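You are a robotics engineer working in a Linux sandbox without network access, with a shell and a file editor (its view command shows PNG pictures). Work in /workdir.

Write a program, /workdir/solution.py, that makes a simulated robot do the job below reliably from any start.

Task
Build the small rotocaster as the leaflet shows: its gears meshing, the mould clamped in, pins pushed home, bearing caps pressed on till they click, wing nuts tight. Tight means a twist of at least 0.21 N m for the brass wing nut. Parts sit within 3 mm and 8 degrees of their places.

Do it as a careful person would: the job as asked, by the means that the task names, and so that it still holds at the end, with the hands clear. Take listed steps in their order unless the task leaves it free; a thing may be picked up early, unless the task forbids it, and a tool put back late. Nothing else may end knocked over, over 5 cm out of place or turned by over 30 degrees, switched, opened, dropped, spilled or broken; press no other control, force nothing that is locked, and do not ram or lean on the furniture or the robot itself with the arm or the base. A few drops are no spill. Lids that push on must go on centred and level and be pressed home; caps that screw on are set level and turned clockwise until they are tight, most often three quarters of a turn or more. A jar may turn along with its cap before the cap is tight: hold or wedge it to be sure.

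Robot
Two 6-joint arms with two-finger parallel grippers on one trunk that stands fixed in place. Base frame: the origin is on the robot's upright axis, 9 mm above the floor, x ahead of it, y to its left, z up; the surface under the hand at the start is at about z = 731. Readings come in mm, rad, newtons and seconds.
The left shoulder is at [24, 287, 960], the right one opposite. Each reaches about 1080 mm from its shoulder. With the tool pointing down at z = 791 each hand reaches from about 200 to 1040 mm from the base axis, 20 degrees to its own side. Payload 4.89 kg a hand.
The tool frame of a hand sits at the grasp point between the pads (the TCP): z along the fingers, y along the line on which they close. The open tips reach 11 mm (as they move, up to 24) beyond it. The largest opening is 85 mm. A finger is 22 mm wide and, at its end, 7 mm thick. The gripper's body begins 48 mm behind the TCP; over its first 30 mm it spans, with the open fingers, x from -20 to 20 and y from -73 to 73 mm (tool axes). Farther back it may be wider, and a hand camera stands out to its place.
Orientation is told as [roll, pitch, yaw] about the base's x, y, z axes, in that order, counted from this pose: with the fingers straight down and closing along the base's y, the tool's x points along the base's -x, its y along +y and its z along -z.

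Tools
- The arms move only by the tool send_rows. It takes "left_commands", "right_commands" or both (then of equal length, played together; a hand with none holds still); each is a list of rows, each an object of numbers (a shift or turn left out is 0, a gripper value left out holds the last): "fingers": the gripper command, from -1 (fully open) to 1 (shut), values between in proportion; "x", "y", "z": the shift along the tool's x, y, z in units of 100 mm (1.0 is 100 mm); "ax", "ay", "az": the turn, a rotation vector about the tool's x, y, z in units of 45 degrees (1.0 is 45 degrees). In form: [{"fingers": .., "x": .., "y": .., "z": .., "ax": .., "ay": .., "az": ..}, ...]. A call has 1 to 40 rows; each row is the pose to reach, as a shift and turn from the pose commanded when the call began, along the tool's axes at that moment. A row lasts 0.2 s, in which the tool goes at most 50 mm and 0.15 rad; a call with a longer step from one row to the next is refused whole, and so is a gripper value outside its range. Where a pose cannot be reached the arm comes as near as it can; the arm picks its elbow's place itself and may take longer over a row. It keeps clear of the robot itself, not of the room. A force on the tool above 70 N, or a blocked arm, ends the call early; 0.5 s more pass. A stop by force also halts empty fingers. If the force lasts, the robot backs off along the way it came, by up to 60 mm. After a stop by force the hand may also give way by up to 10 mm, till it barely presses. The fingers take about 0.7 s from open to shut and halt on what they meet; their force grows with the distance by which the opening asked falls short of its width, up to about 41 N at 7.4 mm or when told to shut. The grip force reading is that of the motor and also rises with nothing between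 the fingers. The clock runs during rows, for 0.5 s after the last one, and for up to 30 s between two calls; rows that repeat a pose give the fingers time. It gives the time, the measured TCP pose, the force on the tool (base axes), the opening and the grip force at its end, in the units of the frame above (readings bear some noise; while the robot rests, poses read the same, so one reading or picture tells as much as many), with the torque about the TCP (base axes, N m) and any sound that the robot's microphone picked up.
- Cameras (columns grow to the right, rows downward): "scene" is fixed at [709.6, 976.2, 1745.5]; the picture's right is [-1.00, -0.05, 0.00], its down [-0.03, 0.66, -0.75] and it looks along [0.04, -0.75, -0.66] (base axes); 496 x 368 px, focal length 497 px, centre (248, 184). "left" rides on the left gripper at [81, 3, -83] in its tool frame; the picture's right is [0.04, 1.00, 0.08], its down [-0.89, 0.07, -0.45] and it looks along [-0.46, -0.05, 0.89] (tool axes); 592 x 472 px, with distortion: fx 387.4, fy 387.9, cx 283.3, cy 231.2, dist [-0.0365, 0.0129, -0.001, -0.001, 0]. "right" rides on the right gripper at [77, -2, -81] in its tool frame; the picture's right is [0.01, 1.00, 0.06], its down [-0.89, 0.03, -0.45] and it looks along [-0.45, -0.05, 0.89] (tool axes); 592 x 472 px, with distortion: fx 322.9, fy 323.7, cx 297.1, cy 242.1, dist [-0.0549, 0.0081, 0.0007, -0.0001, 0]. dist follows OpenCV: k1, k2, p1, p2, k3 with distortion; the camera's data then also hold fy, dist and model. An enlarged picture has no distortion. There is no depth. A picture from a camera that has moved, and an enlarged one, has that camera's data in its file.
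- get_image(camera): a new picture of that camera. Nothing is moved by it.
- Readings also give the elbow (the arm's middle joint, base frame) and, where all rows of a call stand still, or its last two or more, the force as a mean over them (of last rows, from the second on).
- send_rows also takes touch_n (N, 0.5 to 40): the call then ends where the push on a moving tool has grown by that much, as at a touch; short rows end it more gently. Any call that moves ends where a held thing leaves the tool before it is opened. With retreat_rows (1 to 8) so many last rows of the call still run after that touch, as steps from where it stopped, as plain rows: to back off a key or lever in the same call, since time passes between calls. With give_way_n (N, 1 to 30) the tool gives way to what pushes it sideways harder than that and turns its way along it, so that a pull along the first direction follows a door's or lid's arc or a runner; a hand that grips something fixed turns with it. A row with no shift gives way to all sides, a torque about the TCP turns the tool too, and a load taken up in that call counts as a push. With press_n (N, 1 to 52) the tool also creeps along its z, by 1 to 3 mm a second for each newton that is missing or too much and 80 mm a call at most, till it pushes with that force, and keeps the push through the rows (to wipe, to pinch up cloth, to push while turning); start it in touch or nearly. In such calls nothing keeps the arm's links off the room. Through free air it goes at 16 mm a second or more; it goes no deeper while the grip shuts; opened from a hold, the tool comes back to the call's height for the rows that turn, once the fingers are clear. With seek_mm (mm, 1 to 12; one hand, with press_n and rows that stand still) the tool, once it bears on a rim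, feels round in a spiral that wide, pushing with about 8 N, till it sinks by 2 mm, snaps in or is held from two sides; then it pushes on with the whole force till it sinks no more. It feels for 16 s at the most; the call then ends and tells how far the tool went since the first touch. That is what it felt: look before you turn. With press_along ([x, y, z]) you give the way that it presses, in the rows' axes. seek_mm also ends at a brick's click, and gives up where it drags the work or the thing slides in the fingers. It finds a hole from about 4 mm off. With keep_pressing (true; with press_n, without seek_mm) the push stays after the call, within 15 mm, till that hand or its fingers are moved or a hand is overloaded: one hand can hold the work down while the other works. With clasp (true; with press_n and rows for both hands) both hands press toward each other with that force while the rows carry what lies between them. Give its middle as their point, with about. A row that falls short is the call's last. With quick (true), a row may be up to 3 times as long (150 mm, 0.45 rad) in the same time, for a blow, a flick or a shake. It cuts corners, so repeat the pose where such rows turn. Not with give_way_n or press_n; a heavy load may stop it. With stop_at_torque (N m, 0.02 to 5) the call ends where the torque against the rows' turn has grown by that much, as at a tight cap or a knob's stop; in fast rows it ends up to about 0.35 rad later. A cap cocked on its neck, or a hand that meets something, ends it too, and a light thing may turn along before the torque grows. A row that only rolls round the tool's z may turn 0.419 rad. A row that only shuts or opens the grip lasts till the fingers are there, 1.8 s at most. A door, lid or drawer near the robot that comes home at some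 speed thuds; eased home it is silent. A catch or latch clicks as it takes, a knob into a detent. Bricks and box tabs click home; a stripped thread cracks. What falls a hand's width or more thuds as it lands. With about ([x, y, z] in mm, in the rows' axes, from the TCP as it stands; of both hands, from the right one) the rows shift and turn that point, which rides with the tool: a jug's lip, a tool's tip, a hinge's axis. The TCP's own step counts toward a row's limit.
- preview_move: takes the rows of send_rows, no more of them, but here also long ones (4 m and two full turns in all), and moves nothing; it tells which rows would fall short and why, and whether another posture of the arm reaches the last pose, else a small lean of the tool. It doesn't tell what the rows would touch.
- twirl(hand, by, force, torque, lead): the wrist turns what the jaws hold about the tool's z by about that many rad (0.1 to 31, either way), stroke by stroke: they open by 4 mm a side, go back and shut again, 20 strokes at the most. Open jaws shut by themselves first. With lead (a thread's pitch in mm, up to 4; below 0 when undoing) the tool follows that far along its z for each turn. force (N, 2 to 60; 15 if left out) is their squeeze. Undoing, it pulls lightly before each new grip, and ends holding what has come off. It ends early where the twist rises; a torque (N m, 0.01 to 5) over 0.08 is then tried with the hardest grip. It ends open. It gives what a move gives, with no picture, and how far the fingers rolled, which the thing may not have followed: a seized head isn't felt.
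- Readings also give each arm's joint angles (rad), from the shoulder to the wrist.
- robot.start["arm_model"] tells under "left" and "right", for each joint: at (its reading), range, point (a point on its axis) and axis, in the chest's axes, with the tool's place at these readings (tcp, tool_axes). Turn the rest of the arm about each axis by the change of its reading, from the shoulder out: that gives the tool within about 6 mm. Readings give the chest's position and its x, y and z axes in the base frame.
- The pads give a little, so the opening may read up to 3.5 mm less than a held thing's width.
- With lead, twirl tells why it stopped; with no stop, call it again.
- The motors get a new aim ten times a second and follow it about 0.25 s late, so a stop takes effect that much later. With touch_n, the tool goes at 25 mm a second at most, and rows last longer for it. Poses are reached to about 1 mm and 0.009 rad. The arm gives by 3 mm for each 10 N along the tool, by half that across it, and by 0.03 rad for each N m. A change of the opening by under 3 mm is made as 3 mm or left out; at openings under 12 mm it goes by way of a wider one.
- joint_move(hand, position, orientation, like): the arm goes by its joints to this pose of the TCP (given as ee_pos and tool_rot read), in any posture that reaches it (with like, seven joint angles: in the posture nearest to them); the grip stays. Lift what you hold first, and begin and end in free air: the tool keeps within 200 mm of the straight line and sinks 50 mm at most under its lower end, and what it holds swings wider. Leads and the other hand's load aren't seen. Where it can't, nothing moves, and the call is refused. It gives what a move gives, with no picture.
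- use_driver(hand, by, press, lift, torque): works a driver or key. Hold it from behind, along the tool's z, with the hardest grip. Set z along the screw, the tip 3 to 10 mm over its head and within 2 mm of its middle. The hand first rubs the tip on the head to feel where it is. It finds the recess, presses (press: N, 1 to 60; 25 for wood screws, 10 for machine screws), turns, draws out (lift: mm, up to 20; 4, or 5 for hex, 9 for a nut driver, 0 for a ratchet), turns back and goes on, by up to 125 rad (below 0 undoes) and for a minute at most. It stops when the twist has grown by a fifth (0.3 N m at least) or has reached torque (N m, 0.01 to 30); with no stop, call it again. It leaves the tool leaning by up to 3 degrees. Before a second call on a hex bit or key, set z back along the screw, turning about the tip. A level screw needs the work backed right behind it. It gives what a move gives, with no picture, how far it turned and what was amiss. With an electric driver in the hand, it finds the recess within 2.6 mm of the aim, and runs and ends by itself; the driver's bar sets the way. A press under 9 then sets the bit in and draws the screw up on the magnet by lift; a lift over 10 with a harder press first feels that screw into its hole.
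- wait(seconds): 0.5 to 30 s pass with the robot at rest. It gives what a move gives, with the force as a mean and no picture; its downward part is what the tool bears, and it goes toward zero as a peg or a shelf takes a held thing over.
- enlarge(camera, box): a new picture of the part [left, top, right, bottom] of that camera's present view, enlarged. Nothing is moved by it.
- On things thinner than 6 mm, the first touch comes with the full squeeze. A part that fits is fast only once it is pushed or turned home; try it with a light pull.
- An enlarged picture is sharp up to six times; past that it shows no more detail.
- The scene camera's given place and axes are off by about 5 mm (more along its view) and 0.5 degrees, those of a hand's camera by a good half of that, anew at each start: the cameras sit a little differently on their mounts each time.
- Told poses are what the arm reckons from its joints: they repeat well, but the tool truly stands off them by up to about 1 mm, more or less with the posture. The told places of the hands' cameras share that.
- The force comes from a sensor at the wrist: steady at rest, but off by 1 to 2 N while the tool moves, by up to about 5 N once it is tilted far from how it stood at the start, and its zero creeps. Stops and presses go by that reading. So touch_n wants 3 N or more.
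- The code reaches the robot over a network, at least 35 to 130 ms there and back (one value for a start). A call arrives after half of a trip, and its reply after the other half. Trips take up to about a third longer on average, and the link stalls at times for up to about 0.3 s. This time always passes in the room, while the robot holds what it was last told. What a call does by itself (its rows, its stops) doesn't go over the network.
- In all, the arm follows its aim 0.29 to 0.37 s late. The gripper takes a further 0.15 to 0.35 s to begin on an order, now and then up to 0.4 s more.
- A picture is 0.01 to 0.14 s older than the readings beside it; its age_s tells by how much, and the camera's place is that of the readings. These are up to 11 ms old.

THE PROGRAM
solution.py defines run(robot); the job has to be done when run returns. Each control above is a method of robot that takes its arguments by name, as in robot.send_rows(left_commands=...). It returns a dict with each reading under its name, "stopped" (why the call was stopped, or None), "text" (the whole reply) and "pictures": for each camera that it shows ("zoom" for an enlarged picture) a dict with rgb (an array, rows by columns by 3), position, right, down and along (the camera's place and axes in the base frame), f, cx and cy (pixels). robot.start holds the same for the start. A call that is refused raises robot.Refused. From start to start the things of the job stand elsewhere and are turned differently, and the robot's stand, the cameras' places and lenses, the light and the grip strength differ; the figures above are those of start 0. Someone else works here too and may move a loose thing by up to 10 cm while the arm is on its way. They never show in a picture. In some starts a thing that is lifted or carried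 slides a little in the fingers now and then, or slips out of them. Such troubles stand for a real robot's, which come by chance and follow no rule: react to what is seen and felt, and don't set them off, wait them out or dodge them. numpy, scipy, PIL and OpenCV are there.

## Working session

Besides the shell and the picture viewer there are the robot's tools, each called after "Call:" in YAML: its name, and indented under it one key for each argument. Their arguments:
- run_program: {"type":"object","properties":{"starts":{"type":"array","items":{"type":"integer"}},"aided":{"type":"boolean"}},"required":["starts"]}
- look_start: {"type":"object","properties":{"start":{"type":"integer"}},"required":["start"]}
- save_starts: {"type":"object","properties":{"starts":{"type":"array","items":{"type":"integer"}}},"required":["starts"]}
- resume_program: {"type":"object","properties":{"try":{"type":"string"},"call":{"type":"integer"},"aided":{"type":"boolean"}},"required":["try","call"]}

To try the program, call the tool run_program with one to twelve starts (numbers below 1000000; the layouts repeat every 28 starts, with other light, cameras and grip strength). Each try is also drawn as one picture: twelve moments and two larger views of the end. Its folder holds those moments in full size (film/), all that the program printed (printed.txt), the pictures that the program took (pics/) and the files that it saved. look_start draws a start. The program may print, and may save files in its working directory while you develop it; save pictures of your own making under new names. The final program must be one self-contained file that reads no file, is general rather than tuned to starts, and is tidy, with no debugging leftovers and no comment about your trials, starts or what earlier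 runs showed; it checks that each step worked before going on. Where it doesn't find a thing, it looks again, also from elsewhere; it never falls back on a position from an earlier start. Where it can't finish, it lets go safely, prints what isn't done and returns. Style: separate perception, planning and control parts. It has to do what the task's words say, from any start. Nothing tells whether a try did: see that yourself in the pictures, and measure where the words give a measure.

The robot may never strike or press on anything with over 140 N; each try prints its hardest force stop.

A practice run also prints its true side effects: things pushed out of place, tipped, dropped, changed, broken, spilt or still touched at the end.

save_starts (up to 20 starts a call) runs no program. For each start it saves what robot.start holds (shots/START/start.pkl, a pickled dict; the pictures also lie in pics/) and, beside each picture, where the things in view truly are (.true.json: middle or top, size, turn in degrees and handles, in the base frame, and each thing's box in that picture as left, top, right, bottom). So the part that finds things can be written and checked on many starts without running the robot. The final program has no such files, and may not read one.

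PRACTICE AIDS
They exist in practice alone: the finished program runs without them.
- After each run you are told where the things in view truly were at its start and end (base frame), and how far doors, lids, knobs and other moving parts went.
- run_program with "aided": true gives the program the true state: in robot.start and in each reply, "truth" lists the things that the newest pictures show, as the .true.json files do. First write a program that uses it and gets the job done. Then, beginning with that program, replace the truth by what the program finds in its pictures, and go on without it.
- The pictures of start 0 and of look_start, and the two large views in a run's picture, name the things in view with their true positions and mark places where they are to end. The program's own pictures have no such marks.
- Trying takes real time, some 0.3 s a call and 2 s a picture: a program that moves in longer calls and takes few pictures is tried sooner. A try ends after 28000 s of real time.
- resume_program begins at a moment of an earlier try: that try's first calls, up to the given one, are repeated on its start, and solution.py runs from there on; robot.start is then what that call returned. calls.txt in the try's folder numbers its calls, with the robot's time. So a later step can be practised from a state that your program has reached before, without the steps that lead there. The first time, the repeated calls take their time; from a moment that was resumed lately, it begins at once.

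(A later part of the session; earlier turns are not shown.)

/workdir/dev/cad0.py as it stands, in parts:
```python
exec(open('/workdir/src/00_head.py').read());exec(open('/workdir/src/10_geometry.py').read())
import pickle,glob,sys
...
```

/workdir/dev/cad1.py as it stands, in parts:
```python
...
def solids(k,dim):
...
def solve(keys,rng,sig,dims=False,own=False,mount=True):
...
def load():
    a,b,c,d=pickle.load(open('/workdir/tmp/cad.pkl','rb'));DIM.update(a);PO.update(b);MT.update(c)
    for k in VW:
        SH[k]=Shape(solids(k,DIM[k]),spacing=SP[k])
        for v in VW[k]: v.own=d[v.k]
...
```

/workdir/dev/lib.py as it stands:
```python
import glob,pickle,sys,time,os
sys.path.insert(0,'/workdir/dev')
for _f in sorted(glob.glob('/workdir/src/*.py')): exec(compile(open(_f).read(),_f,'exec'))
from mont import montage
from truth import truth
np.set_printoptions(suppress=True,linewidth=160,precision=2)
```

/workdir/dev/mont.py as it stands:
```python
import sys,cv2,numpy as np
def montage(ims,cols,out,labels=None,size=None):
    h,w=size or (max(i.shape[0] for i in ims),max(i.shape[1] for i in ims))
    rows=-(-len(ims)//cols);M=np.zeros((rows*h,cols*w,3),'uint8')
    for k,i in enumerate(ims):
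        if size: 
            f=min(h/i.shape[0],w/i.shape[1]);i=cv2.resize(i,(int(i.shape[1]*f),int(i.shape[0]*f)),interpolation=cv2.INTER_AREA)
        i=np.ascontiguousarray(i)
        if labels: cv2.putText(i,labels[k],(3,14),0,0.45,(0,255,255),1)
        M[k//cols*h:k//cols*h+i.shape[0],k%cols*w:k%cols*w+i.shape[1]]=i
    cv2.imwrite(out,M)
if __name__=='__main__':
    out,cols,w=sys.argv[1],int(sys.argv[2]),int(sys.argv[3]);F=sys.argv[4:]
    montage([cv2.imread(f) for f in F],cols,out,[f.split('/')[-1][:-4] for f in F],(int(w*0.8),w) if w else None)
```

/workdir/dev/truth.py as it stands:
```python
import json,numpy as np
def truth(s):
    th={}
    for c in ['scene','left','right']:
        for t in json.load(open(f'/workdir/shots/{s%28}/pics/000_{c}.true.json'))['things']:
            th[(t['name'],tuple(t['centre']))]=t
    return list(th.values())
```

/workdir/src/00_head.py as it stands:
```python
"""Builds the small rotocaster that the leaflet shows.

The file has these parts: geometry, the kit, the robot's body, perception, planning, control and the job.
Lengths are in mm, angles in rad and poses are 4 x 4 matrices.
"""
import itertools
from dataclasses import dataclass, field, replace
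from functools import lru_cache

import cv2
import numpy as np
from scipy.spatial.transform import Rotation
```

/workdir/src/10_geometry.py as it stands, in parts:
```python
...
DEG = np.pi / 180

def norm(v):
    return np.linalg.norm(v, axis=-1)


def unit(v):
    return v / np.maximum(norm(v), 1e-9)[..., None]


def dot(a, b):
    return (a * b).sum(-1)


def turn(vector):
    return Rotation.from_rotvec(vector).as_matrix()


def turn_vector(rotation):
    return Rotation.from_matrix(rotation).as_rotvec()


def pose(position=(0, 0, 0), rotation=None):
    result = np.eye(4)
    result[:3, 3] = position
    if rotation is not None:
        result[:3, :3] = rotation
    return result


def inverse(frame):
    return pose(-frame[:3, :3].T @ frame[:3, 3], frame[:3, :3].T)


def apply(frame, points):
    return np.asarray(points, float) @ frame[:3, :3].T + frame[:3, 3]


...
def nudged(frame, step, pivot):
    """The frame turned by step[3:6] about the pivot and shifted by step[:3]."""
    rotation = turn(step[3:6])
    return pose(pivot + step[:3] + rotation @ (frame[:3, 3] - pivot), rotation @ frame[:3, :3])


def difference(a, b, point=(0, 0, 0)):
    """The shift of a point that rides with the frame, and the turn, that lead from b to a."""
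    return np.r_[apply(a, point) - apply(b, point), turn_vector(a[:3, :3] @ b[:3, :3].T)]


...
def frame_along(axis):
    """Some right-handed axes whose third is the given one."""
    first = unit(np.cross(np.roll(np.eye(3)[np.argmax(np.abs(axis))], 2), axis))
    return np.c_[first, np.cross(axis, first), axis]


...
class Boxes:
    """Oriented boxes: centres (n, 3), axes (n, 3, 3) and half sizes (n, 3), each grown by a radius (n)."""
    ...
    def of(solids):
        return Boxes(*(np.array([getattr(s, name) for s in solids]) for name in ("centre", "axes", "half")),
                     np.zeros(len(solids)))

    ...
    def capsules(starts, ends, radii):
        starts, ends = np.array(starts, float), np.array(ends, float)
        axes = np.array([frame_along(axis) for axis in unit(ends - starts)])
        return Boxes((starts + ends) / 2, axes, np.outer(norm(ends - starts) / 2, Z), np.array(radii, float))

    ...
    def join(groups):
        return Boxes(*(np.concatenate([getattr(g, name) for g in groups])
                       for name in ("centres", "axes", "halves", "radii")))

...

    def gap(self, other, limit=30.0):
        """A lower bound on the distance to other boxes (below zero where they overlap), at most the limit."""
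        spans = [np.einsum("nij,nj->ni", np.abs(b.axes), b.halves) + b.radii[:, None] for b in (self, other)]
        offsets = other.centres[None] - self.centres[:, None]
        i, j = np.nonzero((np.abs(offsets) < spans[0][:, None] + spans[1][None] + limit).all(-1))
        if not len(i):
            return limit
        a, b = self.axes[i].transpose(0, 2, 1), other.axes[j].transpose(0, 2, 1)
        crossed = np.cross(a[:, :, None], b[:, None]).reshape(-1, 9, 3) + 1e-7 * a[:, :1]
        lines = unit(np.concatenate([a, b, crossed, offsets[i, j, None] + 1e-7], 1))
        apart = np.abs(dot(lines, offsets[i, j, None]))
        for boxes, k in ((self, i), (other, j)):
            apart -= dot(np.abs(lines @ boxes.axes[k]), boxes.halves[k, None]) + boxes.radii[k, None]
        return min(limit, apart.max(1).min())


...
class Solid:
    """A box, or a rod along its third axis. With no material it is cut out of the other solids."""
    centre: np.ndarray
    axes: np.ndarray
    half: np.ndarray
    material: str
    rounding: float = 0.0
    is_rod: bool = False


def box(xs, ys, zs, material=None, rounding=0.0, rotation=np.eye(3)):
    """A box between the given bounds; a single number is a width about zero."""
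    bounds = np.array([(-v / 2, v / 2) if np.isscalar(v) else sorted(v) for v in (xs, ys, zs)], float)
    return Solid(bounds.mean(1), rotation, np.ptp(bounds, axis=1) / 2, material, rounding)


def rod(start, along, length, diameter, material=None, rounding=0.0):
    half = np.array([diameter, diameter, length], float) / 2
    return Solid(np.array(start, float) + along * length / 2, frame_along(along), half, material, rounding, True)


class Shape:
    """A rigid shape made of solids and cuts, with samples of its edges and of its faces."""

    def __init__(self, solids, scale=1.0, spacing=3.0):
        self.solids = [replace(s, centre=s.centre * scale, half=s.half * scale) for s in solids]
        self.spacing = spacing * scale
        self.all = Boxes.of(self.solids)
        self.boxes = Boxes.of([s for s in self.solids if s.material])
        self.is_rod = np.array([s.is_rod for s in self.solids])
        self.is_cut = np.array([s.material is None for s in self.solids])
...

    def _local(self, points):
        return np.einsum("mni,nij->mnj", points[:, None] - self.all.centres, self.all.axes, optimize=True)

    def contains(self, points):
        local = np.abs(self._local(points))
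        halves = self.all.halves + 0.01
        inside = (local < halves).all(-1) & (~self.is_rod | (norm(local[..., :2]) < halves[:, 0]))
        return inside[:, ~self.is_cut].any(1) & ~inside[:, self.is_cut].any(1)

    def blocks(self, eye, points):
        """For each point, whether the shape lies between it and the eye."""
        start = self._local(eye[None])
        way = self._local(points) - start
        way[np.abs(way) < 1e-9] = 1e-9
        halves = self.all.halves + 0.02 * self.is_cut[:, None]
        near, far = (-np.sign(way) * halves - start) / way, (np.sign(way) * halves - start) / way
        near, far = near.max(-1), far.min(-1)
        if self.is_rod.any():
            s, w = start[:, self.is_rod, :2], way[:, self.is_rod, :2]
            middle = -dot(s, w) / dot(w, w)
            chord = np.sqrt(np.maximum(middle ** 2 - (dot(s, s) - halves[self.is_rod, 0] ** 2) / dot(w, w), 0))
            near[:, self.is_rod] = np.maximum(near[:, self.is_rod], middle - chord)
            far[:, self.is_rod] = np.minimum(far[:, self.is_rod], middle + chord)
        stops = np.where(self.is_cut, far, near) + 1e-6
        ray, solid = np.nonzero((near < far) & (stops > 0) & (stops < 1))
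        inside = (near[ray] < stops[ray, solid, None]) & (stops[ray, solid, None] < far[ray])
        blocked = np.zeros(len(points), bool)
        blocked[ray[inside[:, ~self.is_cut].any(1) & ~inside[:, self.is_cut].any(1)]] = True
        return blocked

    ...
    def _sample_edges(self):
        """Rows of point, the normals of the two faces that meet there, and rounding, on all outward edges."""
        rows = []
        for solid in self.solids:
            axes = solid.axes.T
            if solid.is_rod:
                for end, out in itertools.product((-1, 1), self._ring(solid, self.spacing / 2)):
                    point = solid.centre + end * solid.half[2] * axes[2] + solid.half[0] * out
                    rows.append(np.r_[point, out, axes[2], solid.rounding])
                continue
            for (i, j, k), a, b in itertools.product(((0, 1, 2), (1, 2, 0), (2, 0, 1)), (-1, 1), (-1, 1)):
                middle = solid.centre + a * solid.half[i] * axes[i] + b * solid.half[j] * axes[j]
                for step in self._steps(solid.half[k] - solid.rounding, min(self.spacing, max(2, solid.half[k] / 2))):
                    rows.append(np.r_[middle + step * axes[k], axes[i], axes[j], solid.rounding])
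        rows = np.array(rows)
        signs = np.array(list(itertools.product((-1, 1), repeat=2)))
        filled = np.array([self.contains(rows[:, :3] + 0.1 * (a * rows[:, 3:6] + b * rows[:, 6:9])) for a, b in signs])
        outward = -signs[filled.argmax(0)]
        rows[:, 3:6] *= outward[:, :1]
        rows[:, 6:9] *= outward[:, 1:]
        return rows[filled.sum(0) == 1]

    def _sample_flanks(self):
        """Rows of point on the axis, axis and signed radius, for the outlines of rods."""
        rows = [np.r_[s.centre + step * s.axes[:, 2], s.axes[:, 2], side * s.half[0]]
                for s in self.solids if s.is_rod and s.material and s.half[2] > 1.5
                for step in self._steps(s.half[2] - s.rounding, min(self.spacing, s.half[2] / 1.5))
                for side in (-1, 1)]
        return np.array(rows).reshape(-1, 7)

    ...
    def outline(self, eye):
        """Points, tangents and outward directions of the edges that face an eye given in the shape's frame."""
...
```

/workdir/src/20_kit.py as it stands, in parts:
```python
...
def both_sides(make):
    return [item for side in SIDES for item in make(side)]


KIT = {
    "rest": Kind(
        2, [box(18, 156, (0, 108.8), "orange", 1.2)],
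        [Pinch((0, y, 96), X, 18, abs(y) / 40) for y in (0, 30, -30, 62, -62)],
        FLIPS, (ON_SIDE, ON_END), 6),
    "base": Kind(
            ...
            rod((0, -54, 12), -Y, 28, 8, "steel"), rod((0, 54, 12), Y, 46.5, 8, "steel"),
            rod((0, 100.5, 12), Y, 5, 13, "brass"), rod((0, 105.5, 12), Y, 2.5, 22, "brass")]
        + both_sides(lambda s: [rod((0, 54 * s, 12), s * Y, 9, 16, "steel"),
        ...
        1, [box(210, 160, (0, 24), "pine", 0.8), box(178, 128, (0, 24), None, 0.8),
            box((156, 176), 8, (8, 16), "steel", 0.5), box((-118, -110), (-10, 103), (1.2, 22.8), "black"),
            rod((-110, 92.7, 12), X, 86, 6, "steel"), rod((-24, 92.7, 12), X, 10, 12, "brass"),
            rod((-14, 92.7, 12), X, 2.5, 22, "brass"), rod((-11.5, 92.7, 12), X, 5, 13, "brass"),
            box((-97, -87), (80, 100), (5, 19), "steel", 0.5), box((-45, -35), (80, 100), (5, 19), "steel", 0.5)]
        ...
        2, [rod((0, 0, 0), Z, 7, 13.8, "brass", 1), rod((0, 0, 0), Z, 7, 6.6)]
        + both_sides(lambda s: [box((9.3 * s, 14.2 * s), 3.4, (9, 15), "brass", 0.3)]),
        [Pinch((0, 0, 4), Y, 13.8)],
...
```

View /workdir/tmp/a.png

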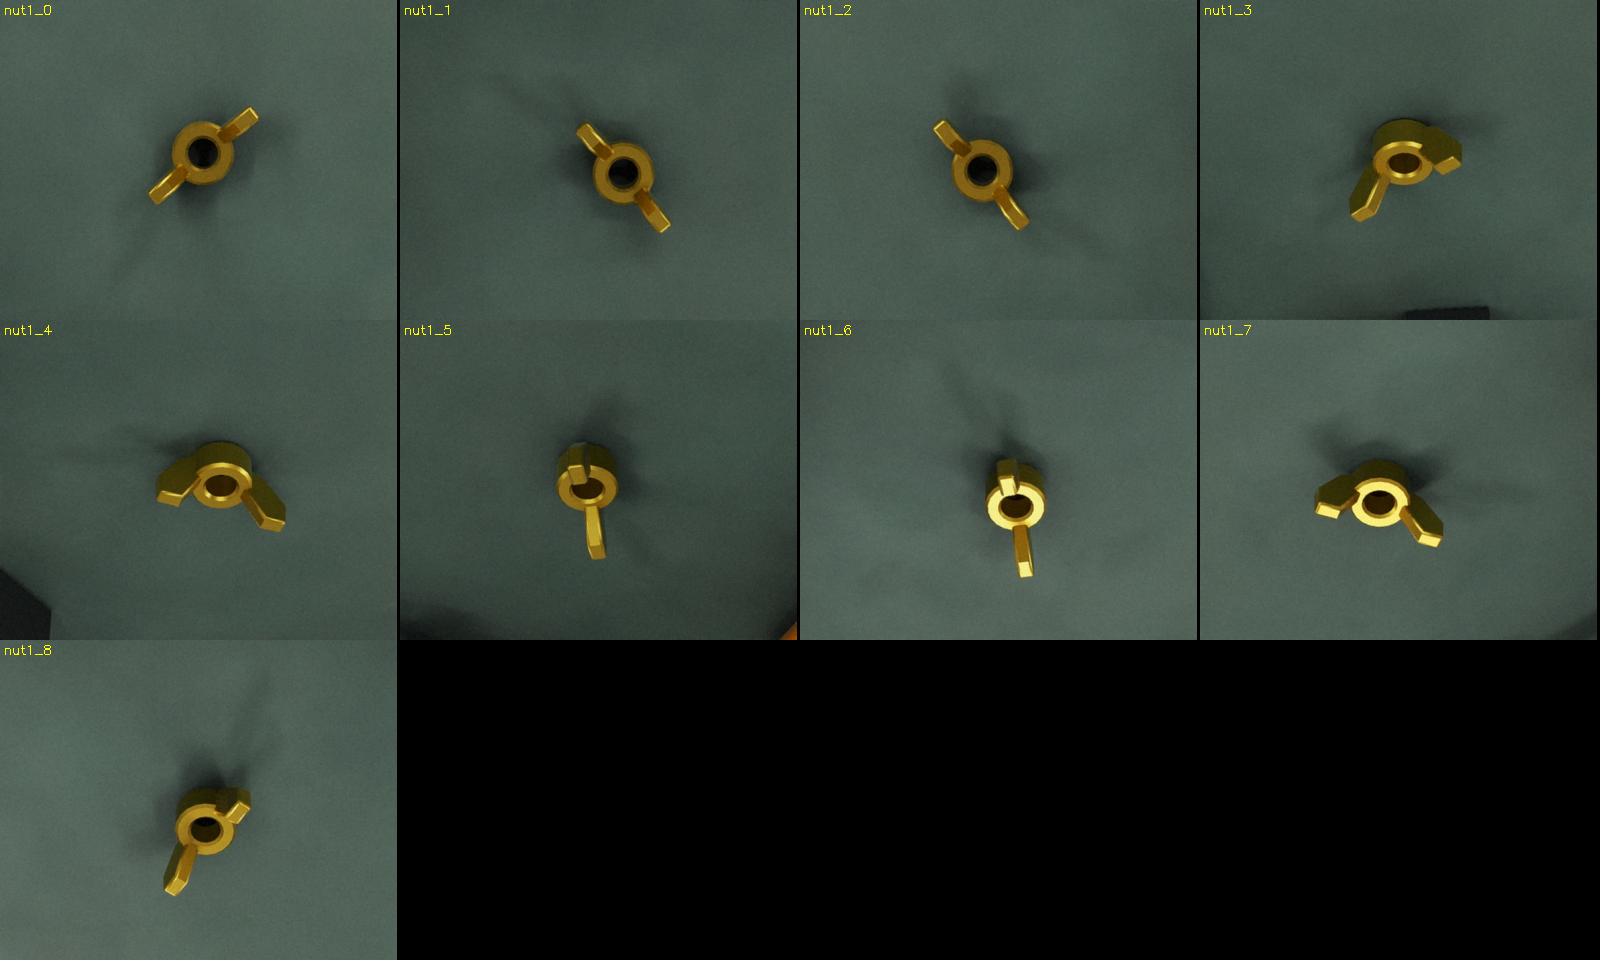

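```bash
cd /workdir && python - <<'EOF'
import re
p='src/10_geometry.py';s=open(p).read()
s=s.replace('''    """A box, or a rod along its third axis. With no material it is cut out of the other solids."""''','''    """A box, or a rod along its third axis. With no material it is a cut; a rough one has no edges to go by."""''')
s=s.replace('''    is_rod: bool = False
''','''    is_rod: bool = False
    is_rough: bool = False
''')
s=s.replace('''class Shape:
''','''def rough(solid):
    return replace(solid, is_rough=True)


class Shape:
''')
s=s.replace('''        for solid in self.solids:
            axes = solid.axes.T
            if solid.is_rod:''','''        for solid in (s for s in self.solids if not s.is_rough):
            axes = solid.axes.T
            if solid.is_rod:''')
s=s.replace("if s.is_rod and s.material and s.half[2] > 1.5","if s.is_rod and s.material and s.half[2] > 1.5 and not s.is_rough")
s=s.replace('''    def gap(self, other, limit=30.0):''','''    def local(self, points):
        """The points (m, 3) in the axes of each box: (m, n, 3)."""
        flat = points @ self.axes.transpose(1, 0, 2).reshape(3, -1)
        return flat.reshape(len(points), len(self.axes), 3) - np.einsum("ni,nij->nj", self.centres, self.axes)

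    def crossings(self, eye, points, margin=0.0):
        """The shares of the way from the eye to each point at which it enters and leaves each box."""
        start = self.local(eye[None])
        way = self.local(points) - start
        way[np.abs(way) < 1e-9] = 1e-9
        halves = np.sign(way) * (self.halves + (self.radii + margin)[:, None])
        near, far = (-halves - start) / way, (halves - start) / way
        return (np.maximum(np.maximum(near[..., 0], near[..., 1]), near[..., 2]),
                np.minimum(np.minimum(far[..., 0], far[..., 1]), far[..., 2]), start, way)

    def blocks(self, eye, points, margin=0.0):
        near, far, _, _ = self.crossings(eye, points, margin)
        return ((near < far) & (near > 0) & (near < 1)).any(1)

    def gap(self, other, limit=30.0):''')
s=s.replace('''    def _local(self, points):
        return np.einsum("mni,nij->mnj", points[:, None] - self.all.centres, self.all.axes, optimize=True)

''','')
s=s.replace("np.abs(self._local(points))","np.abs(self.all.local(points))")
s=s.replace('''        start = self._local(eye[None])
        way = self._local(points) - start
        way[np.abs(way) < 1e-9] = 1e-9
        halves = self.all.halves + 0.02 * self.is_cut[:, None]
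        near, far = (-np.sign(way) * halves - start) / way, (np.sign(way) * halves - start) / way
        near, far = near.max(-1), far.min(-1)
''','''        near, far, start, way = self.all.crossings(eye, points, 0.02 * self.is_cut)
''')
s=s.replace('''def norm(v):
    return np.linalg.norm(v, axis=-1)


def unit(v):
    return v / np.maximum(norm(v), 1e-9)[..., None]


def dot(a, b):
    return (a * b).sum(-1)


def turn(vector):
    return Rotation.from_rotvec(vector).as_matrix()
''','''def dot(a, b):
    return np.einsum("...i,...i->...", a, b)


def cross(a, b):
    return a[..., (1, 2, 0)] * b[..., (2, 0, 1)] - a[..., (2, 0, 1)] * b[..., (1, 2, 0)]


def norm(v):
    return np.sqrt(dot(v, v))


def unit(v):
    return v / np.maximum(norm(v), 1e-9)[..., None]


def turn(vector):
    return cv2.Rodrigues(np.array(vector, float))[0]
''')
s=s.replace("np.cross(","cross(")
s=s.replace('''    first = unit(cross(np.roll(np.eye(3)[np.argmax(np.abs(axis))], 2), axis))
    return np.c_[first, cross(axis, first), axis]''','''    first = unit(cross(np.eye(3)[np.argmax(np.abs(axis), -1) - 1], axis))
    return np.stack([first, cross(axis, first), axis], -1)''')
s=s.replace('''        axes = np.array([frame_along(axis) for axis in unit(ends - starts)])
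        return Boxes((starts + ends) / 2, axes, np.outer(norm(ends - starts) / 2, Z), np.array(radii, float))''','''        return Boxes((starts + ends) / 2, frame_along(unit(ends - starts)), np.outer(norm(ends - starts) / 2, Z),
                     np.array(radii, float))''')
open(p,'w').write(s)
p='src/20_kit.py';s=open(p).read()
s=s.replace('rod((0, 100.5, 12), Y, 5, 13, "brass"), rod((0, 105.5, 12), Y, 2.5, 22, "brass")','rough(rod((0, 100.5, 12), Y, 5, 13, "brass")), rough(rod((0, 105.5, 12), Y, 2.5, 22, "brass"))')
s=s.replace('box((-118, -110), (-10, 103), (1.2, 22.8), "black")','rough(box((-118, -110), (-10, 103), (1.2, 22.8), "black"))')
s=s.replace('rod((-14, 92.7, 12), X, 2.5, 22, "brass"), rod((-11.5, 92.7, 12), X, 5, 13, "brass")','rough(rod((-14, 92.7, 12), X, 2.5, 22, "brass")), rough(rod((-11.5, 92.7, 12), X, 5, 13, "brass"))')
s=s.replace('''[box((9.3 * s, 14.2 * s), 3.4, (9, 15), "brass", 0.3)]),''','''[box((9.3 * s, 14.2 * s), 3.4, (9, 15), "brass", 0.3),
                                rough(box((5.9 * s, 12.3 * s), 3.4, (2, 13), "brass", 0, turn(0.6 * s * Y)))]),''')
open(p,'w').write(s)
p='src/00_head.py';s=open(p).read()
s=s.replace("from functools import lru_cache","from functools import cached_property, lru_cache")
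open(p,'w').write(s)
EOF
cat >> src/20_kit.py <<'EOF'


@lru_cache(maxsize=64)
def shape_of(name, scale):
    return Shape(KIT[name].solids, scale, KIT[name].spacing)


@dataclass(eq=False)
class Part:
    """One part of the kit, where it is believed to be."""
    name: str
    scale: float
    pose: np.ndarray

    @property
    def kind(self):
        return KIT[self.name]

    @property
    def shape(self):
        return shape_of(self.name, round(self.scale, 4))

    @property
    def centre(self):
        return apply(self.pose, self.shape.centre)

    @property
    def corners(self):
        return apply(self.pose, self.shape.corners)

    @property
    def boxes(self):
        return self.shape.boxes.moved(self.pose)

    def at(self, frame):
        return replace(self, pose=frame)

    def same_poses(self, frame):
        """The poses in which the part looks as it does in the given one."""
        middle = self.shape.solids[0].centre
        return [frame] + [frame @ pose(middle - rotation @ middle, rotation) for rotation in self.kind.alike]

    def nearest_pose(self, frame):
        return max(self.same_poses(frame), key=lambda same: np.sum(same[:3, :3] * self.pose[:3, :3]))

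    def offset_from(self, frame):
        return difference(self.pose, self.nearest_pose(frame), self.shape.centre)

    def blocks(self, eye, points):
        """For each point, whether the part lies between it and the eye."""
        way, middle = points - eye, self.centre - eye
        near = norm(np.clip(way @ middle / dot(way, way), 0, 1)[:, None] * way - middle) < self.shape.radius
        if near.any():
            back = inverse(self.pose)
            near[near] = self.shape.blocks(apply(back, eye), apply(back, points[near]))
        return near
EOF
cat > src/30_body.py <<'EOF'
# ======================================================================================================================
# The robot's body
# ======================================================================================================================

HANDS = {"left": 1, "right": -1}
WIDEST = 85.2
UPPER_ARM, FOREARM, WRIST_OFFSET, WRIST_LINK, HAND_LENGTH = 425, 392, 134, 100, 242
ROLL_LIMIT = 2.97


def tip_reach(width):
    """How far the finger tips reach beyond the TCP at an opening."""
    return np.sqrt(57.5 ** 2 - (width / 2 - 5.6) ** 2) - 33.5


def finger_link(side, start, end, breadth, thickness):
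    start, end = (np.array([0, side * y, z]) for y, z in (start, end))
    along = unit(end - start)
    return Solid((start + end) / 2, np.c_[X, cross(along, X), along],
                 np.array([breadth, thickness, norm(end - start) + thickness / 2]) / 2, "black")


@lru_cache(maxsize=None)
def gripper_boxes(width):
    """The gripper at a whole-numbered opening, in the tool's frame."""
    tip, pad = tip_reach(width), width / 2
    knuckle = (57.6 + 0.072 * width, -61 - 0.3 * width)
    return Boxes.of(both_sides(lambda s: [
        box(22, (s * pad, s * (pad + 7.5)), (tip - 37.5, tip)),
        box(15, (s * (pad + 7), s * (pad + 14)), (tip - 42, tip - 5.5)),
        box(27, (s * (pad + 2), s * (pad + 33)), (tip - 57, tip - 41)),
        finger_link(s, (13.2, -77), (pad + 7.6, tip - 44), 39, 12),
        finger_link(s, (pad + 26.5, tip - 50), knuckle, 27, 12),
        finger_link(s, (30, -84), knuckle, 27, 14)]) + [
        box(40, 48, (-62, -48)), box((-34, 34), 84, (-100, -60)), box(76, 76, (-150, -100)),
        box((-58, -30), 38, (-121, -81)), box((68, 106), 38, (-116, -74)), box((30, 90), 24, (-135, -95))])


@dataclass
class Posture:
    """An arm's stand: the reach that it has left, the roll of its last joint and its links."""
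    slack: float
    roll: float
    joints: np.ndarray

    @property
    def links(self):
        return Boxes.capsules(self.joints[:, 0], self.joints[:, 1], (62, 62, 48, 44, 44, 44))


class ArmModel:
    """The kinematics of one arm, with its elbow up."""

    def __init__(self, hand, start):
        self.side = HANDS[hand]
        self.root = np.add(start["chest position"], start["arm_model"][hand]["point"][0])

    def _wrist(self, position, pointing):
        """The wrist, the arm's heading, its sideways direction and the fifth axis, shortened near the singularity."""
        wrist = position - HAND_LENGTH * pointing - self.root
        swing = np.arcsin(WRIST_OFFSET / max(np.hypot(wrist[0], wrist[1]), WRIST_OFFSET))
        angle = np.arctan2(wrist[1], wrist[0]) + self.side * swing
        ahead, aside = np.array([np.cos(angle), np.sin(angle), 0]), np.array([-np.sin(angle), np.cos(angle), 0])
        return wrist, ahead, aside, cross(pointing, aside)

    def tool(self, position, pointing, roll):
        """The tool's pose that points a given way with a given roll of the last joint."""
        back = -unit(self._wrist(position, pointing)[3])
        return pose(position, np.stack([back, cross(pointing, back), pointing], 1) @ turn(roll * Z))

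    def roll(self, tool):
        fifth = self._wrist(tool[:3, 3], tool[:3, 2])[3]
        return np.arctan2(tool[:3, 1] @ fifth, -tool[:3, 0] @ fifth)

    def posture(self, tool):
        """The posture that gives the tool's pose, or None where the arm can't take it."""
        pointing = tool[:3, 2]
        wrist, ahead, aside, fifth = self._wrist(tool[:3, 3], pointing)
        if norm(fifth) < 0.4 or pointing @ ahead < -0.8 or pointing[2] > 0.1:
            return None
        fifth = unit(fifth)
        out, up = (wrist - WRIST_LINK * fifth) @ ahead, wrist[2] - WRIST_LINK * fifth[2]
        span = np.hypot(out, up)
        roll = np.arctan2(tool[:3, 1] @ fifth, -tool[:3, 0] @ fifth)
        slack = UPPER_ARM + FOREARM - 6 - span
        if slack < 0 or span < 260 or out < 130 or abs(roll) > ROLL_LIMIT:
            return None
        rise = np.arctan2(up, out) + np.arccos((UPPER_ARM ** 2 + span ** 2 - FOREARM ** 2) / (2 * UPPER_ARM * span))
        elbow, bend, inward = UPPER_ARM * (np.cos(rise) * ahead + np.sin(rise) * Z), out * ahead + up * Z, -self.side * aside
        return Posture(slack, roll, self.root + np.array([
            (138 * inward, elbow + 138 * inward), (elbow + 160 * inward, elbow), (elbow, bend),
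            (bend - 20 * inward, bend + WRIST_OFFSET * inward), (wrist - 125 * fifth, wrist),
            (wrist - 25 * pointing, wrist + 80 * pointing)]))
EOF
cat > src/40_views.py <<'EOF'
# ======================================================================================================================
# Perception: pictures, and fitting the parts' edges to them
# ======================================================================================================================

@dataclass(eq=False)
class Mount:
    """How a camera truly sits against its told place: a shift and a turn in its own axes."""
    error: np.ndarray = field(default_factory=lambda: np.zeros(6))

    @property
    def frame(self):
        return pose(self.error[:3], turn(self.error[3:]))


def camera_frame(picture):
    left, _, right = np.linalg.svd(np.c_[picture["right"], picture["down"], picture["along"]])
    return pose(picture["position"], left @ right)


def sample(image, pixels):
    """The image's values at an (n, 2) list of pixels."""
    grid = np.zeros((len(pixels) // 512 + 1, 512, 2), np.float32)
    grid.reshape(-1, 2)[:len(pixels)] = pixels
    values = cv2.remap(image, grid, None, cv2.INTER_LINEAR, borderMode=cv2.BORDER_REPLICATE)
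    return values.reshape(-1, *image.shape[2:])[:len(pixels)]


class View:
    """An undistorted picture with its camera's place, and the robot's links that may hide things in it."""

    def __init__(self, picture, mount, screens):
        self.rgb = np.asarray(picture["rgb"], np.uint8)
        self.size = np.array(self.rgb.shape[1::-1])
        self.focal = picture["f"]
        self.middle = np.array([picture["cx"], picture["cy"]]) - 0.5
        self.told = camera_frame(picture)
        self.mount = mount
        self.screens = screens

    @property
    def frame(self):
        return self.told @ self.mount.frame

    @property
    def eye(self):
        return self.frame[:3, 3]

    @cached_property
    def pyramid(self):
        levels = [cv2.GaussianBlur(self.rgb.astype(np.float32), (0, 0), 0.8)]
        for _ in range(3):
            levels.append(cv2.pyrDown(levels[-1]))
        return levels

    def project(self, points):
        local = apply(inverse(self.frame), points)
        return local[..., :2] / np.maximum(local[..., 2:], 1e-3) * self.focal + self.middle

    def rays(self, pixels):
        return np.c_[(pixels - self.middle) / self.focal, np.ones(len(pixels))] @ self.frame[:3, :3].T

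    def sees(self, points, parts):
        """For each point, whether it is in the picture and hidden neither by the robot nor by the parts."""
        pixels, eye = self.project(points), self.eye
        seen = ((pixels > 2) & (pixels < self.size - 3)).all(1)
        for screen in [self.screens, *parts]:
            if seen.any():
                seen[seen] = ~screen.blocks(eye, points[seen])
        return seen


def visible_edges(view, part, parts, floor):
    """Points and tangents, in the part's frame, of the edges that the view shows, but for those on the table."""
    points, tangents, outward = part.shape.outline(apply(inverse(part.pose), view.eye))
    lifted = apply(part.pose, points + outward)
    seen = lifted[:, 2] > (floor + 1.5 if floor else 1.5 - part.boxes.reach(-Z))
    seen[seen] = view.sees(lifted[seen], {part, *parts})
    return points[seen], tangents[seen]


def measure_edges(view, points, tangents, span):
    """Looks up to span mm to each side of the edges for them in the picture.

    Gives, for each, the normal of the plane of sight in which it was found, the way to that plane and a weight.
    """
    eye, pixels = view.eye, view.project(points)
    along = unit(view.project(points + 0.1 * tangents) - pixels)
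    across = along[:, ::-1] * (1, -1)
    pixels_per_mm = view.focal / np.median(norm(points - eye))
    reach = max(2.5, span * pixels_per_mm)
    level = int(np.clip(np.log2(reach / 6), 0, 3))
    step = 0.7 * 2 ** level
    offsets = np.arange(-int(reach / step) - 2, int(reach / step) + 3) * step
    beside = np.array([-1, 0, 1]) * max(0.4 * pixels_per_mm, 1)
    grid = (pixels[:, None, None] + offsets[:, None, None] * across[:, None, None]
            + beside[:, None] * along[:, None, None])
    profiles = sample(view.pyramid[level], grid.reshape(-1, 2) / 2 ** level).reshape(len(points), -1, 3, 3).mean(2)
    slopes = norm(profiles[:, 2:] - profiles[:, :-2])
    peaks = (slopes[:, 1:-1] >= slopes[:, 2:]) & (slopes[:, 1:-1] > slopes[:, :-2])
    offsets, rows = offsets[2:-2], np.arange(len(points))
    best = (peaks * slopes[:, 1:-1] * np.exp(-1.5 * (offsets / reach) ** 2)).argmax(1)
    before, peak, after = (slopes[rows, best + k] for k in range(3))
    found = offsets[best] + step * np.clip(0.5 * (before - after) / np.minimum(before - 2 * peak + after, -1e-6), -1, 1)
    normals = unit(cross(view.rays(pixels + found[:, None] * across), tangents))
    return normals, dot(normals, eye - points), peaks[rows, best] * peak ** 2 / (peak ** 2 + 10.0 ** 2)


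class Guess:
    """Parts that move as one, and how far they may be from where they are believed: (x, y, z, turns), along axes."""

    def __init__(self, parts, doubt, axes=np.eye(3)):
        self.parts = parts
        self.start = parts[0].pose
        spread = np.kron(np.eye(2), axes)
        self.stiffness = spread @ np.diag(1 / np.square(doubt)) @ spread.T
        self.matched, self.sought = 0.0, 0

    @property
    def pivot(self):
        return self.parts[0].centre

    @property
    def moved(self):
        return difference(self.parts[0].pose, self.start, self.parts[0].shape.centre)

    @property
    def agreement(self):
        """The share of the edges in view that were found where the fit puts them."""
        return self.matched / (self.sought + 4)

    def nudge(self, step):
        pivot = self.pivot
        for part in self.parts:
            part.pose = nudged(part.pose, step, pivot)


def fit(guesses, views, parts, spans, floor=None, mounts=None, scale_doubt=1e-9):
    """Moves the guesses till their edges lie on those in the views, looking ever less far for them.

    The parts may hide them. Mounts, given with their doubts, and the kit's scale can be fitted along with them.
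    """
    mounts = mounts or {}
    place = {unknown: np.arange(6) + 6 * k for k, unknown in enumerate([*guesses, *mounts])}
    size = 6 * len(place) + 1
    first_errors = {mount: mount.error for mount in mounts}
    for count, span in enumerate(spans):
        if count % 3 == 0:
            edges = [(guess, part, view, *visible_edges(view, part, parts, floor))
                     for guess in guesses for part in guess.parts for view in views]
        matrix, vector = np.zeros((size, size)), np.zeros(size)
        matrix[-1, -1] = scale_doubt ** -2
        for guess in guesses:
            matrix[np.ix_(place[guess], place[guess])] = guess.stiffness
            vector[place[guess]] = -guess.stiffness @ guess.moved
            guess.matched, guess.sought = 0.0, 0
        for mount, doubt in mounts.items():
            matrix[place[mount], place[mount]] = 1 / np.square(doubt)
            vector[place[mount]] = (first_errors[mount] - mount.error) / np.square(doubt)
        for guess, part, view, points, tangents in edges:
            if len(points) < 3:
                continue
            points, camera = apply(part.pose, points), view.frame
            normals, gaps, weights = measure_edges(view, points, tangents @ part.pose[:3, :3].T, span)
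            slopes = [normals, cross(points - guess.pivot, normals), dot(normals, points - part.pose[:3, 3])[:, None]]
            columns = [*place[guess], size - 1]
            if view.mount in mounts:
                slopes += [-normals @ camera[:3, :3], -cross(points - camera[:3, 3], normals) @ camera[:3, :3]]
                columns += list(place[view.mount])
            pixel = norm(part.centre - camera[:3, 3]) / view.focal
            guess.matched += np.sum((np.abs(gaps) < 0.3 + 0.6 * pixel) & (weights > 0.15))
            guess.sought += len(gaps)
            noise = np.hypot(span / 3, 0.4 * pixel)
            weights = weights / (1 + (gaps / noise) ** 2) ** 2 / max(noise, 0.4) ** 2
            slopes = np.hstack(slopes)
            matrix[np.ix_(columns, columns)] += slopes.T @ (slopes * weights[:, None])
            vector[columns] += slopes.T @ (weights * gaps)
        step = np.linalg.solve(matrix, vector)
        for guess in guesses:
            guess.nudge(step[place[guess]])
            for part in guess.parts:
                part.scale *= 1 + round(step[-1], 6)
        for mount in mounts:
            mount.error = mount.error + step[place[mount]]
EOF
cat > dev/sv.py <<'EOF'
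from lib import *
NAME={'caster base':'base','caster upright':'upright','locking pin':'pin','loading rest':'rest','outer frame':'outer frame','inner frame':'inner frame','trial mould':'mould','clamp bar':'clamp bar','caster crank':'crank','long bearing cap':'long cap','short bearing cap':'short cap','brass wing nut':'wing nut'}
STARTS=[0,1,2,4,5,9,11,13,14,16,19,23]
def tool_of(r,h): return pose(r[h+'_ee_pos'],Rotation.from_euler('xyz',r[h+'_tool_rot']).as_matrix()@np.diag([-1.,1,-1]))
def survey(s):
    S=pickle.load(open(glob.glob(f'/workdir/runs/*_start{s}/survey.pkl')[-1],'rb'));M={h:Mount() for h in HANDS}
    V=[View(p,M[p['hand']],Boxes.join([gripper_boxes(85).moved(tool_of(p['read'],h)) for h in HANDS])) for p in S]
    for v,p in zip(V,S): v.hand=p['hand']
    return V,M
def true_parts(s):
    T=truth(s);sc=[t['size'][0]/340 for t in T if t['name']=='caster base'][0];P=[]
    for t in T:
        if t['name'] not in NAME: continue
        p=Part(NAME[t['name']],sc,np.eye(4));R=turn(Z*t['yaw']*DEG);p.pose=pose(t['centre']-R@p.shape.centre,R);P.append(p)
    return P
def draw(v,parts,others=None,floor=None,r=10,up=1):
    im=cv2.resize(v.rgb[...,::-1],None,fx=up,fy=up,interpolation=cv2.INTER_CUBIC)
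    for p in parts:
        P,_=visible_edges(v,p,others or parts,floor)
        for u in (v.project(apply(p.pose,P))+.5)*up-.5: cv2.circle(im,tuple((u*16).astype(int).tolist()),r,(255,0,255),-1,cv2.LINE_AA,4)
    return im
EOF
cat > dev/col1.py <<'EOF'
from sv import *
out={}
for s in STARTS:
    t0=time.time();V,M=survey(s);P=true_parts(s)
    for p in P:
        if p.name in('pin','crank'):
            best=[]
            for a in range(0,360,10):
                R=turn(Z*a*DEG);q=p.at(pose(p.centre-R@p.shape.centre,R));pts,n,m=q.shape.faces;k=(n[:,2]>.5)
                sc=[]
                for v in V:
                    W=apply(q.pose,pts[k]);ok=v.sees(W,[o for o in P if o is not p]);c=sample(v.pyramid[0],v.project(W))
                    sc+=list(np.where(m[k]=='black',1.0*(c[:,1]<c[:,0]*1.15)*(c[:,0]<70),3*np.log(c[:,0]+5)-3*np.log(c[:,1]+5))[ok])
                best.append((np.mean(sc),a,q.pose))
            p.pose=max(best)[2]
    G=[Guess([p],[3,3,3,.002,.002,.1]) for p in P]
    fit(G,V,P,[6,5,4,3,2,2,1.5,1.5],mounts={m:[3,3,4,.006,.006,.006] for m in M.values()},scale_doubt=.01)
    print(s,round(P[0].scale,4),[m.error/[1,1,1,DEG,DEG,DEG] for m in M.values()],np.array([g.agreement for g in G]).min().round(2),np.std([-p.boxes.reach(-Z) for p in P]).round(2),round(time.time()-t0,1))
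    C={}
    for v in V:
        for p in P:
            pts,n,m=p.shape.faces;W=apply(p.pose,pts+.3*n);ok=(dot(n@p.pose[:3,:3].T,unit(v.eye-W))>.35);ok[ok]=v.sees(W[ok],P)
            c=sample(v.pyramid[0],v.project(W))
            for mm in set(m[ok]): C.setdefault((v.hand,str(mm),p.name),[]).extend(c[ok&(m==mm)])
        W=np.c_[np.random.uniform([680,-400],[1000,400],(1500,2)),np.full(1500,P[0].pose[2,3])];ok=v.sees(W,P)
        C.setdefault((v.hand,'table',''),[]).extend(sample(v.pyramid[0],v.project(W[ok])))
    out[s]=({k:np.array(c) for k,c in C.items()},[(p.name,p.scale,p.pose) for p in P],{h:m.error for h,m in M.items()})
pickle.dump(out,open('../tmp/col.pkl','wb'))
EOF
cd dev && python col1.py
```

```text
Traceback (most recent call last):
  File "/workdir/dev/col1.py", line 12, in <module>
    W=apply(q.pose,pts[k]);ok=v.sees(W,[o for o in P if o is not p]);c=sample(v.pyramid[0],v.project(W))
                              ~~~~~~^^^^^^^^^^^^^^^^^^^^^^^^^^^^^^^^
  File "/workdir/src/40_views.py", line 68, in sees
    seen[seen] = ~screen.blocks(eye, points[seen])
                  ~~~~~~~~~~~~~^^^^^^^^^^^^^^^^^^^
  File "/workdir/src/20_kit.py", line 162, in blocks
    near[near] = self.shape.blocks(apply(back, eye), apply(back, points[near]))
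                 ~~~~~~~~~~~~~~~~~^^^^^^^^^^^^^^^^^^^^^^^^^^^^^^^^^^^^^^^^^^^^^
  File "/workdir/src/10_geometry.py", line 198, in blocks
    chord = np.sqrt(np.maximum(middle ** 2 - (dot(s, s) - halves[self.is_rod, 0] ** 2) / dot(w, w), 0))
                                                          ^^^^^^
NameError: name 'halves' is not defined
```

```bash
cd /workdir && python - <<'EOF'
p='src/10_geometry.py';s=open(p).read()
s=s.replace('''            middle = -dot(s, w) / dot(w, w)
            chord = np.sqrt(np.maximum(middle ** 2 - (dot(s, s) - halves[self.is_rod, 0] ** 2) / dot(w, w), 0))''','''            middle, radii = -dot(s, w) / dot(w, w), self.all.halves[self.is_rod, 0]
            chord = np.sqrt(np.maximum(middle ** 2 - (dot(s, s) - radii ** 2) / dot(w, w), 0))''')
open(p,'w').write(s)
EOF
cat > dev/ed.py <<'EOF'
import glob
def sub(prefix,old,new,count=1):
    p=glob.glob(f'/workdir/src/{prefix}*.py')[0] if prefix[0].isdigit() else prefix;s=open(p).read()
    assert old in s,('missing',p,old[:60]); assert count!=1 or s.count(old)==1,('ambiguous',p,old[:60])
    open(p,'w').write(s.replace(old,new))
def redef(prefix,head,new):
    """replace the def/class starting with head (incl. indentation) by new"""
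    p=glob.glob(f'/workdir/src/{prefix}*.py')[0];L=open(p).read().split('\n')
    I=[i for i,l in enumerate(L) if l.startswith(head)];assert len(I)==1,(head,I);i=I[0];ind=len(head)-len(head.lstrip());j=i+1
    while j<len(L) and (not L[j].strip() or len(L[j])-len(L[j].lstrip())>ind): j+=1
    while not L[j-1].strip(): j-=1
    if not new:
        while not L[i-1].strip(): i-=1
    L[i:j]=new.strip('\n').split('\n') if new else [];open(p,'w').write('\n'.join(L))
EOF
cd dev && OMP_NUM_THREADS=1 OPENBLAS_NUM_THREADS=1 python col1.py
```

```text
0 0.9766 [array([ 0.92,  0.3 , -2.81,  0.19, -0.24,  0.03]), array([-0.56, -0.78, -4.58, -0.06, -0.14,  0.29])] 0.36 1.41 1.7
1 0.9413 [array([ 1.13,  1.24,  1.04, -0.09, -0.16,  0.07]), array([-0.33, -0.98,  0.01,  0.06, -0.21,  0.15])] 0.41 1.05 1.5
2 0.9788 [array([ 0.81,  2.38, -3.92,  0.24, -0.04, -0.06]), array([ 0.84, -0.08,  5.36,  0.33,  0.05, -0.2 ])] 0.36 2.33 1.7
4 0.9752 [array([ 1.08,  1.39, -3.  , -0.15,  0.13,  0.04]), array([ 1.18,  0.54,  0.22,  0.21,  0.11, -0.02])] 0.34 2.05 1.6
5 0.9467 [array([ 0.47,  0.43, -4.61,  0.01, -0.19,  0.11]), array([-1.13, -2.41, -5.89, -0.32,  0.31, -0.14])] 0.77 0.34 1.8
9 0.9963 [array([ 0.51,  0.26,  1.06,  0.16, -0.08, -0.19]), array([-1.39, -1.93, -7.23,  0.03,  0.05,  0.32])] 0.84 0.27 1.7
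11 0.9675 [array([-4.54,  2.5 ,  1.47,  0.48,  0.41,  0.09]), array([ 0.14, -1.61,  7.42, -0.2 ,  0.27,  0.03])] 0.25 0.95 1.5
13 0.9333 [array([-0.82, -0.65, -7.99,  0.2 ,  0.1 ,  0.01]), array([-0.63, -4.49, -1.92, -0.07,  0.09, -0.06])] 0.34 1.52 1.7
14 1.0442 [array([ 1.44, -1.07, -4.19, -0.19, -0.32,  0.22]), array([-0.41,  2.13,  4.12,  0.25, -0.15, -0.08])] 0.64 2.19 1.9
16 0.9292 [array([ 1.05, -3.58, -2.22, -0.11,  0.07, -0.03]), array([-1.05, -1.57, -2.91, -0.09, -0.07, -0.19])] 0.28 2.48 1.6
19 1.0015 [array([-1.8 , -2.83, -1.9 , -0.13,  0.03,  0.18]), array([ 1.99,  0.67,  4.35,  0.03,  0.02, -0.1 ])] 0.79 0.43 1.9
23 0.9997 [array([ 2.7 ,  1.81, -2.76,  0.04, -0.02, -0.25]), array([ 0.7 , -1.13, -0.21, -0.05, -0.29, -0.11])] 0.85 0.31 1.8
```

```bash
cd /workdir/dev && cat > col2.py <<'EOF'
from sv import *
O=pickle.load(open('../tmp/col.pkl','rb'))
COL=dict(table=(0,160,0),pine=(150,220,255),beech=(40,80,160),orange=(0,140,255),red=(0,0,255),blue=(255,60,0),yellow=(0,255,255),brass=(255,0,255),white=(255,255,255),black=(90,90,90),steel=(255,255,0))
ims=[];L=[]
def feat(c): l=np.log(c+4);return np.c_[l[:,0]-l[:,1],l[:,1]-l[:,2],np.log(c.max(1)+4)]
med={}
for s in STARTS:
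    C=O[s][0]
    for h in HANDS:
        im=np.zeros((330,300,3),'u1')
        for g in np.arange(-1,3,.5):
            cv2.line(im,(int(90+g*110),0),(int(90+g*110),330),(40,40,40) if g else (90,90,90));cv2.line(im,(0,int(240-g*80)),(300,int(240-g*80)),(40,40,40) if g else (90,90,90))
        for m in COL:
            for (hh,mm,n),c in C.items():
                if hh==h and mm==m and len(c):
                    f=feat(c)[np.random.permutation(len(c))[:400]];u=np.clip((90+f[:,0]*110).astype(int),0,299);v=np.clip((240-f[:,1]*80).astype(int),0,329);im[v,u]=COL[m]
                    if len(c)>15: med.setdefault((m,n),{})[s,h]=np.median(feat(c),0)
        ims.append(im);L.append(f'{s} {h}')
montage(ims,6,'../tmp/a.png',L)
ref=med['pine','base']
for k,d in sorted(med.items()):
    a=np.array(list(d.values()));b=np.array([v-ref[j] for j,v in d.items() if j in ref]);print(k,len(a),a.mean(0),a.std(0),'rel',b.mean(0),b.std(0))
EOF
python col2.py
```

```text
('beech', 'clamp bar') 22 [0.25 0.43 5.07] [0.06 0.07 0.15] rel [ 0.15  0.13 -0.06] [0.04 0.06 0.08]
('beech', 'inner frame') 18 [0.22 0.41 4.96] [0.07 0.07 0.29] rel [ 0.13  0.11 -0.15] [0.04 0.05 0.27]
('beech', 'outer frame') 14 [0.18 0.32 5.01] [0.07 0.1  0.16] rel [ 0.07  0.01 -0.16] [0.05 0.1  0.1 ]
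('beech', 'pin') 23 [0.2  0.36 4.74] [0.13 0.08 0.27] rel [ 0.09  0.05 -0.39] [0.12 0.08 0.24]
('beech', 'upright') 12 [0.17 0.35 4.89] [0.09 0.09 0.13] rel [ 0.07  0.03 -0.22] [0.05 0.09 0.13]
('black', 'crank') 12 [-0.02 -0.01  3.97] [0.06 0.05 0.11] rel [-0.13 -0.31 -1.21] [0.01 0.03 0.12]
('black', 'mould') 4 [-0.04  0.1   3.75] [0.03 0.05 0.48] rel [-0.12 -0.26 -1.28] [0.03 0.07 0.49]
('black', 'outer frame') 15 [-0.02  0.04  3.76] [0.08 0.06 0.28] rel [-0.13 -0.27 -1.4 ] [0.05 0.05 0.2 ]
('blue', 'long cap') 24 [-0.42 -0.47  4.77] [0.09 0.06 0.2 ] rel [-0.52 -0.78 -0.36] [0.07 0.05 0.14]
('brass', 'inner frame') 2 [0.22 0.74 4.9 ] [0.07 0.02 0.01] rel [ 0.09  0.35 -0.13] [0.   0.06 0.07]
('brass', 'outer frame') 12 [0.22 0.82 4.67] [0.08 0.23 0.17] rel [ 0.12  0.52 -0.51] [0.04 0.23 0.19]
('orange', 'crank') 12 [0.41 0.94 5.11] [0.05 0.23 0.12] rel [ 0.31  0.64 -0.07] [0.02 0.22 0.17]
('orange', 'rest') 17 [0.52 1.29 4.93] [0.06 0.42 0.14] rel [ 0.42  0.98 -0.2 ] [0.03 0.42 0.18]
('pine', 'base') 24 [0.1  0.31 5.13] [0.05 0.06 0.14] rel [0. 0. 0.] [0. 0. 0.]
('pine', 'outer frame') 19 [0.06 0.18 5.05] [0.06 0.04 0.32] rel [-0.05 -0.13 -0.09] [0.02 0.04 0.27]
('pine', 'upright') 21 [0.06 0.22 4.91] [0.06 0.04 0.11] rel [-0.04 -0.09 -0.23] [0.02 0.04 0.14]
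('red', 'pin') 24 [0.96 0.12 4.87] [0.1  0.16 0.26] rel [ 0.86 -0.19 -0.26] [0.07 0.16 0.21]
('steel', 'base') 12 [0.04 0.12 5.2 ] [0.05 0.04 0.11] rel [-0.06 -0.18  0.02] [0.01 0.03 0.05]
('steel', 'inner frame') 16 [0.   0.04 4.9 ] [0.05 0.04 0.16] rel [-0.1  -0.26 -0.21] [0.02 0.04 0.13]
('steel', 'outer frame') 17 [-0.02  0.04  4.77] [0.06 0.05 0.26] rel [-0.12 -0.27 -0.39] [0.03 0.04 0.21]
('table', '') 24 [-0.18  0.17  4.37] [0.07 0.06 0.13] rel [-0.29 -0.14 -0.76] [0.04 0.05 0.11]
('white', 'mould') 14 [0.01 0.06 5.19] [0.05 0.03 0.09] rel [-0.09 -0.24  0.08] [0.01 0.04 0.13]
('yellow', 'short cap') 23 [0.16 1.07 4.99] [0.06 0.13 0.28] rel [ 0.06  0.76 -0.14] [0.03 0.14 0.22]
```

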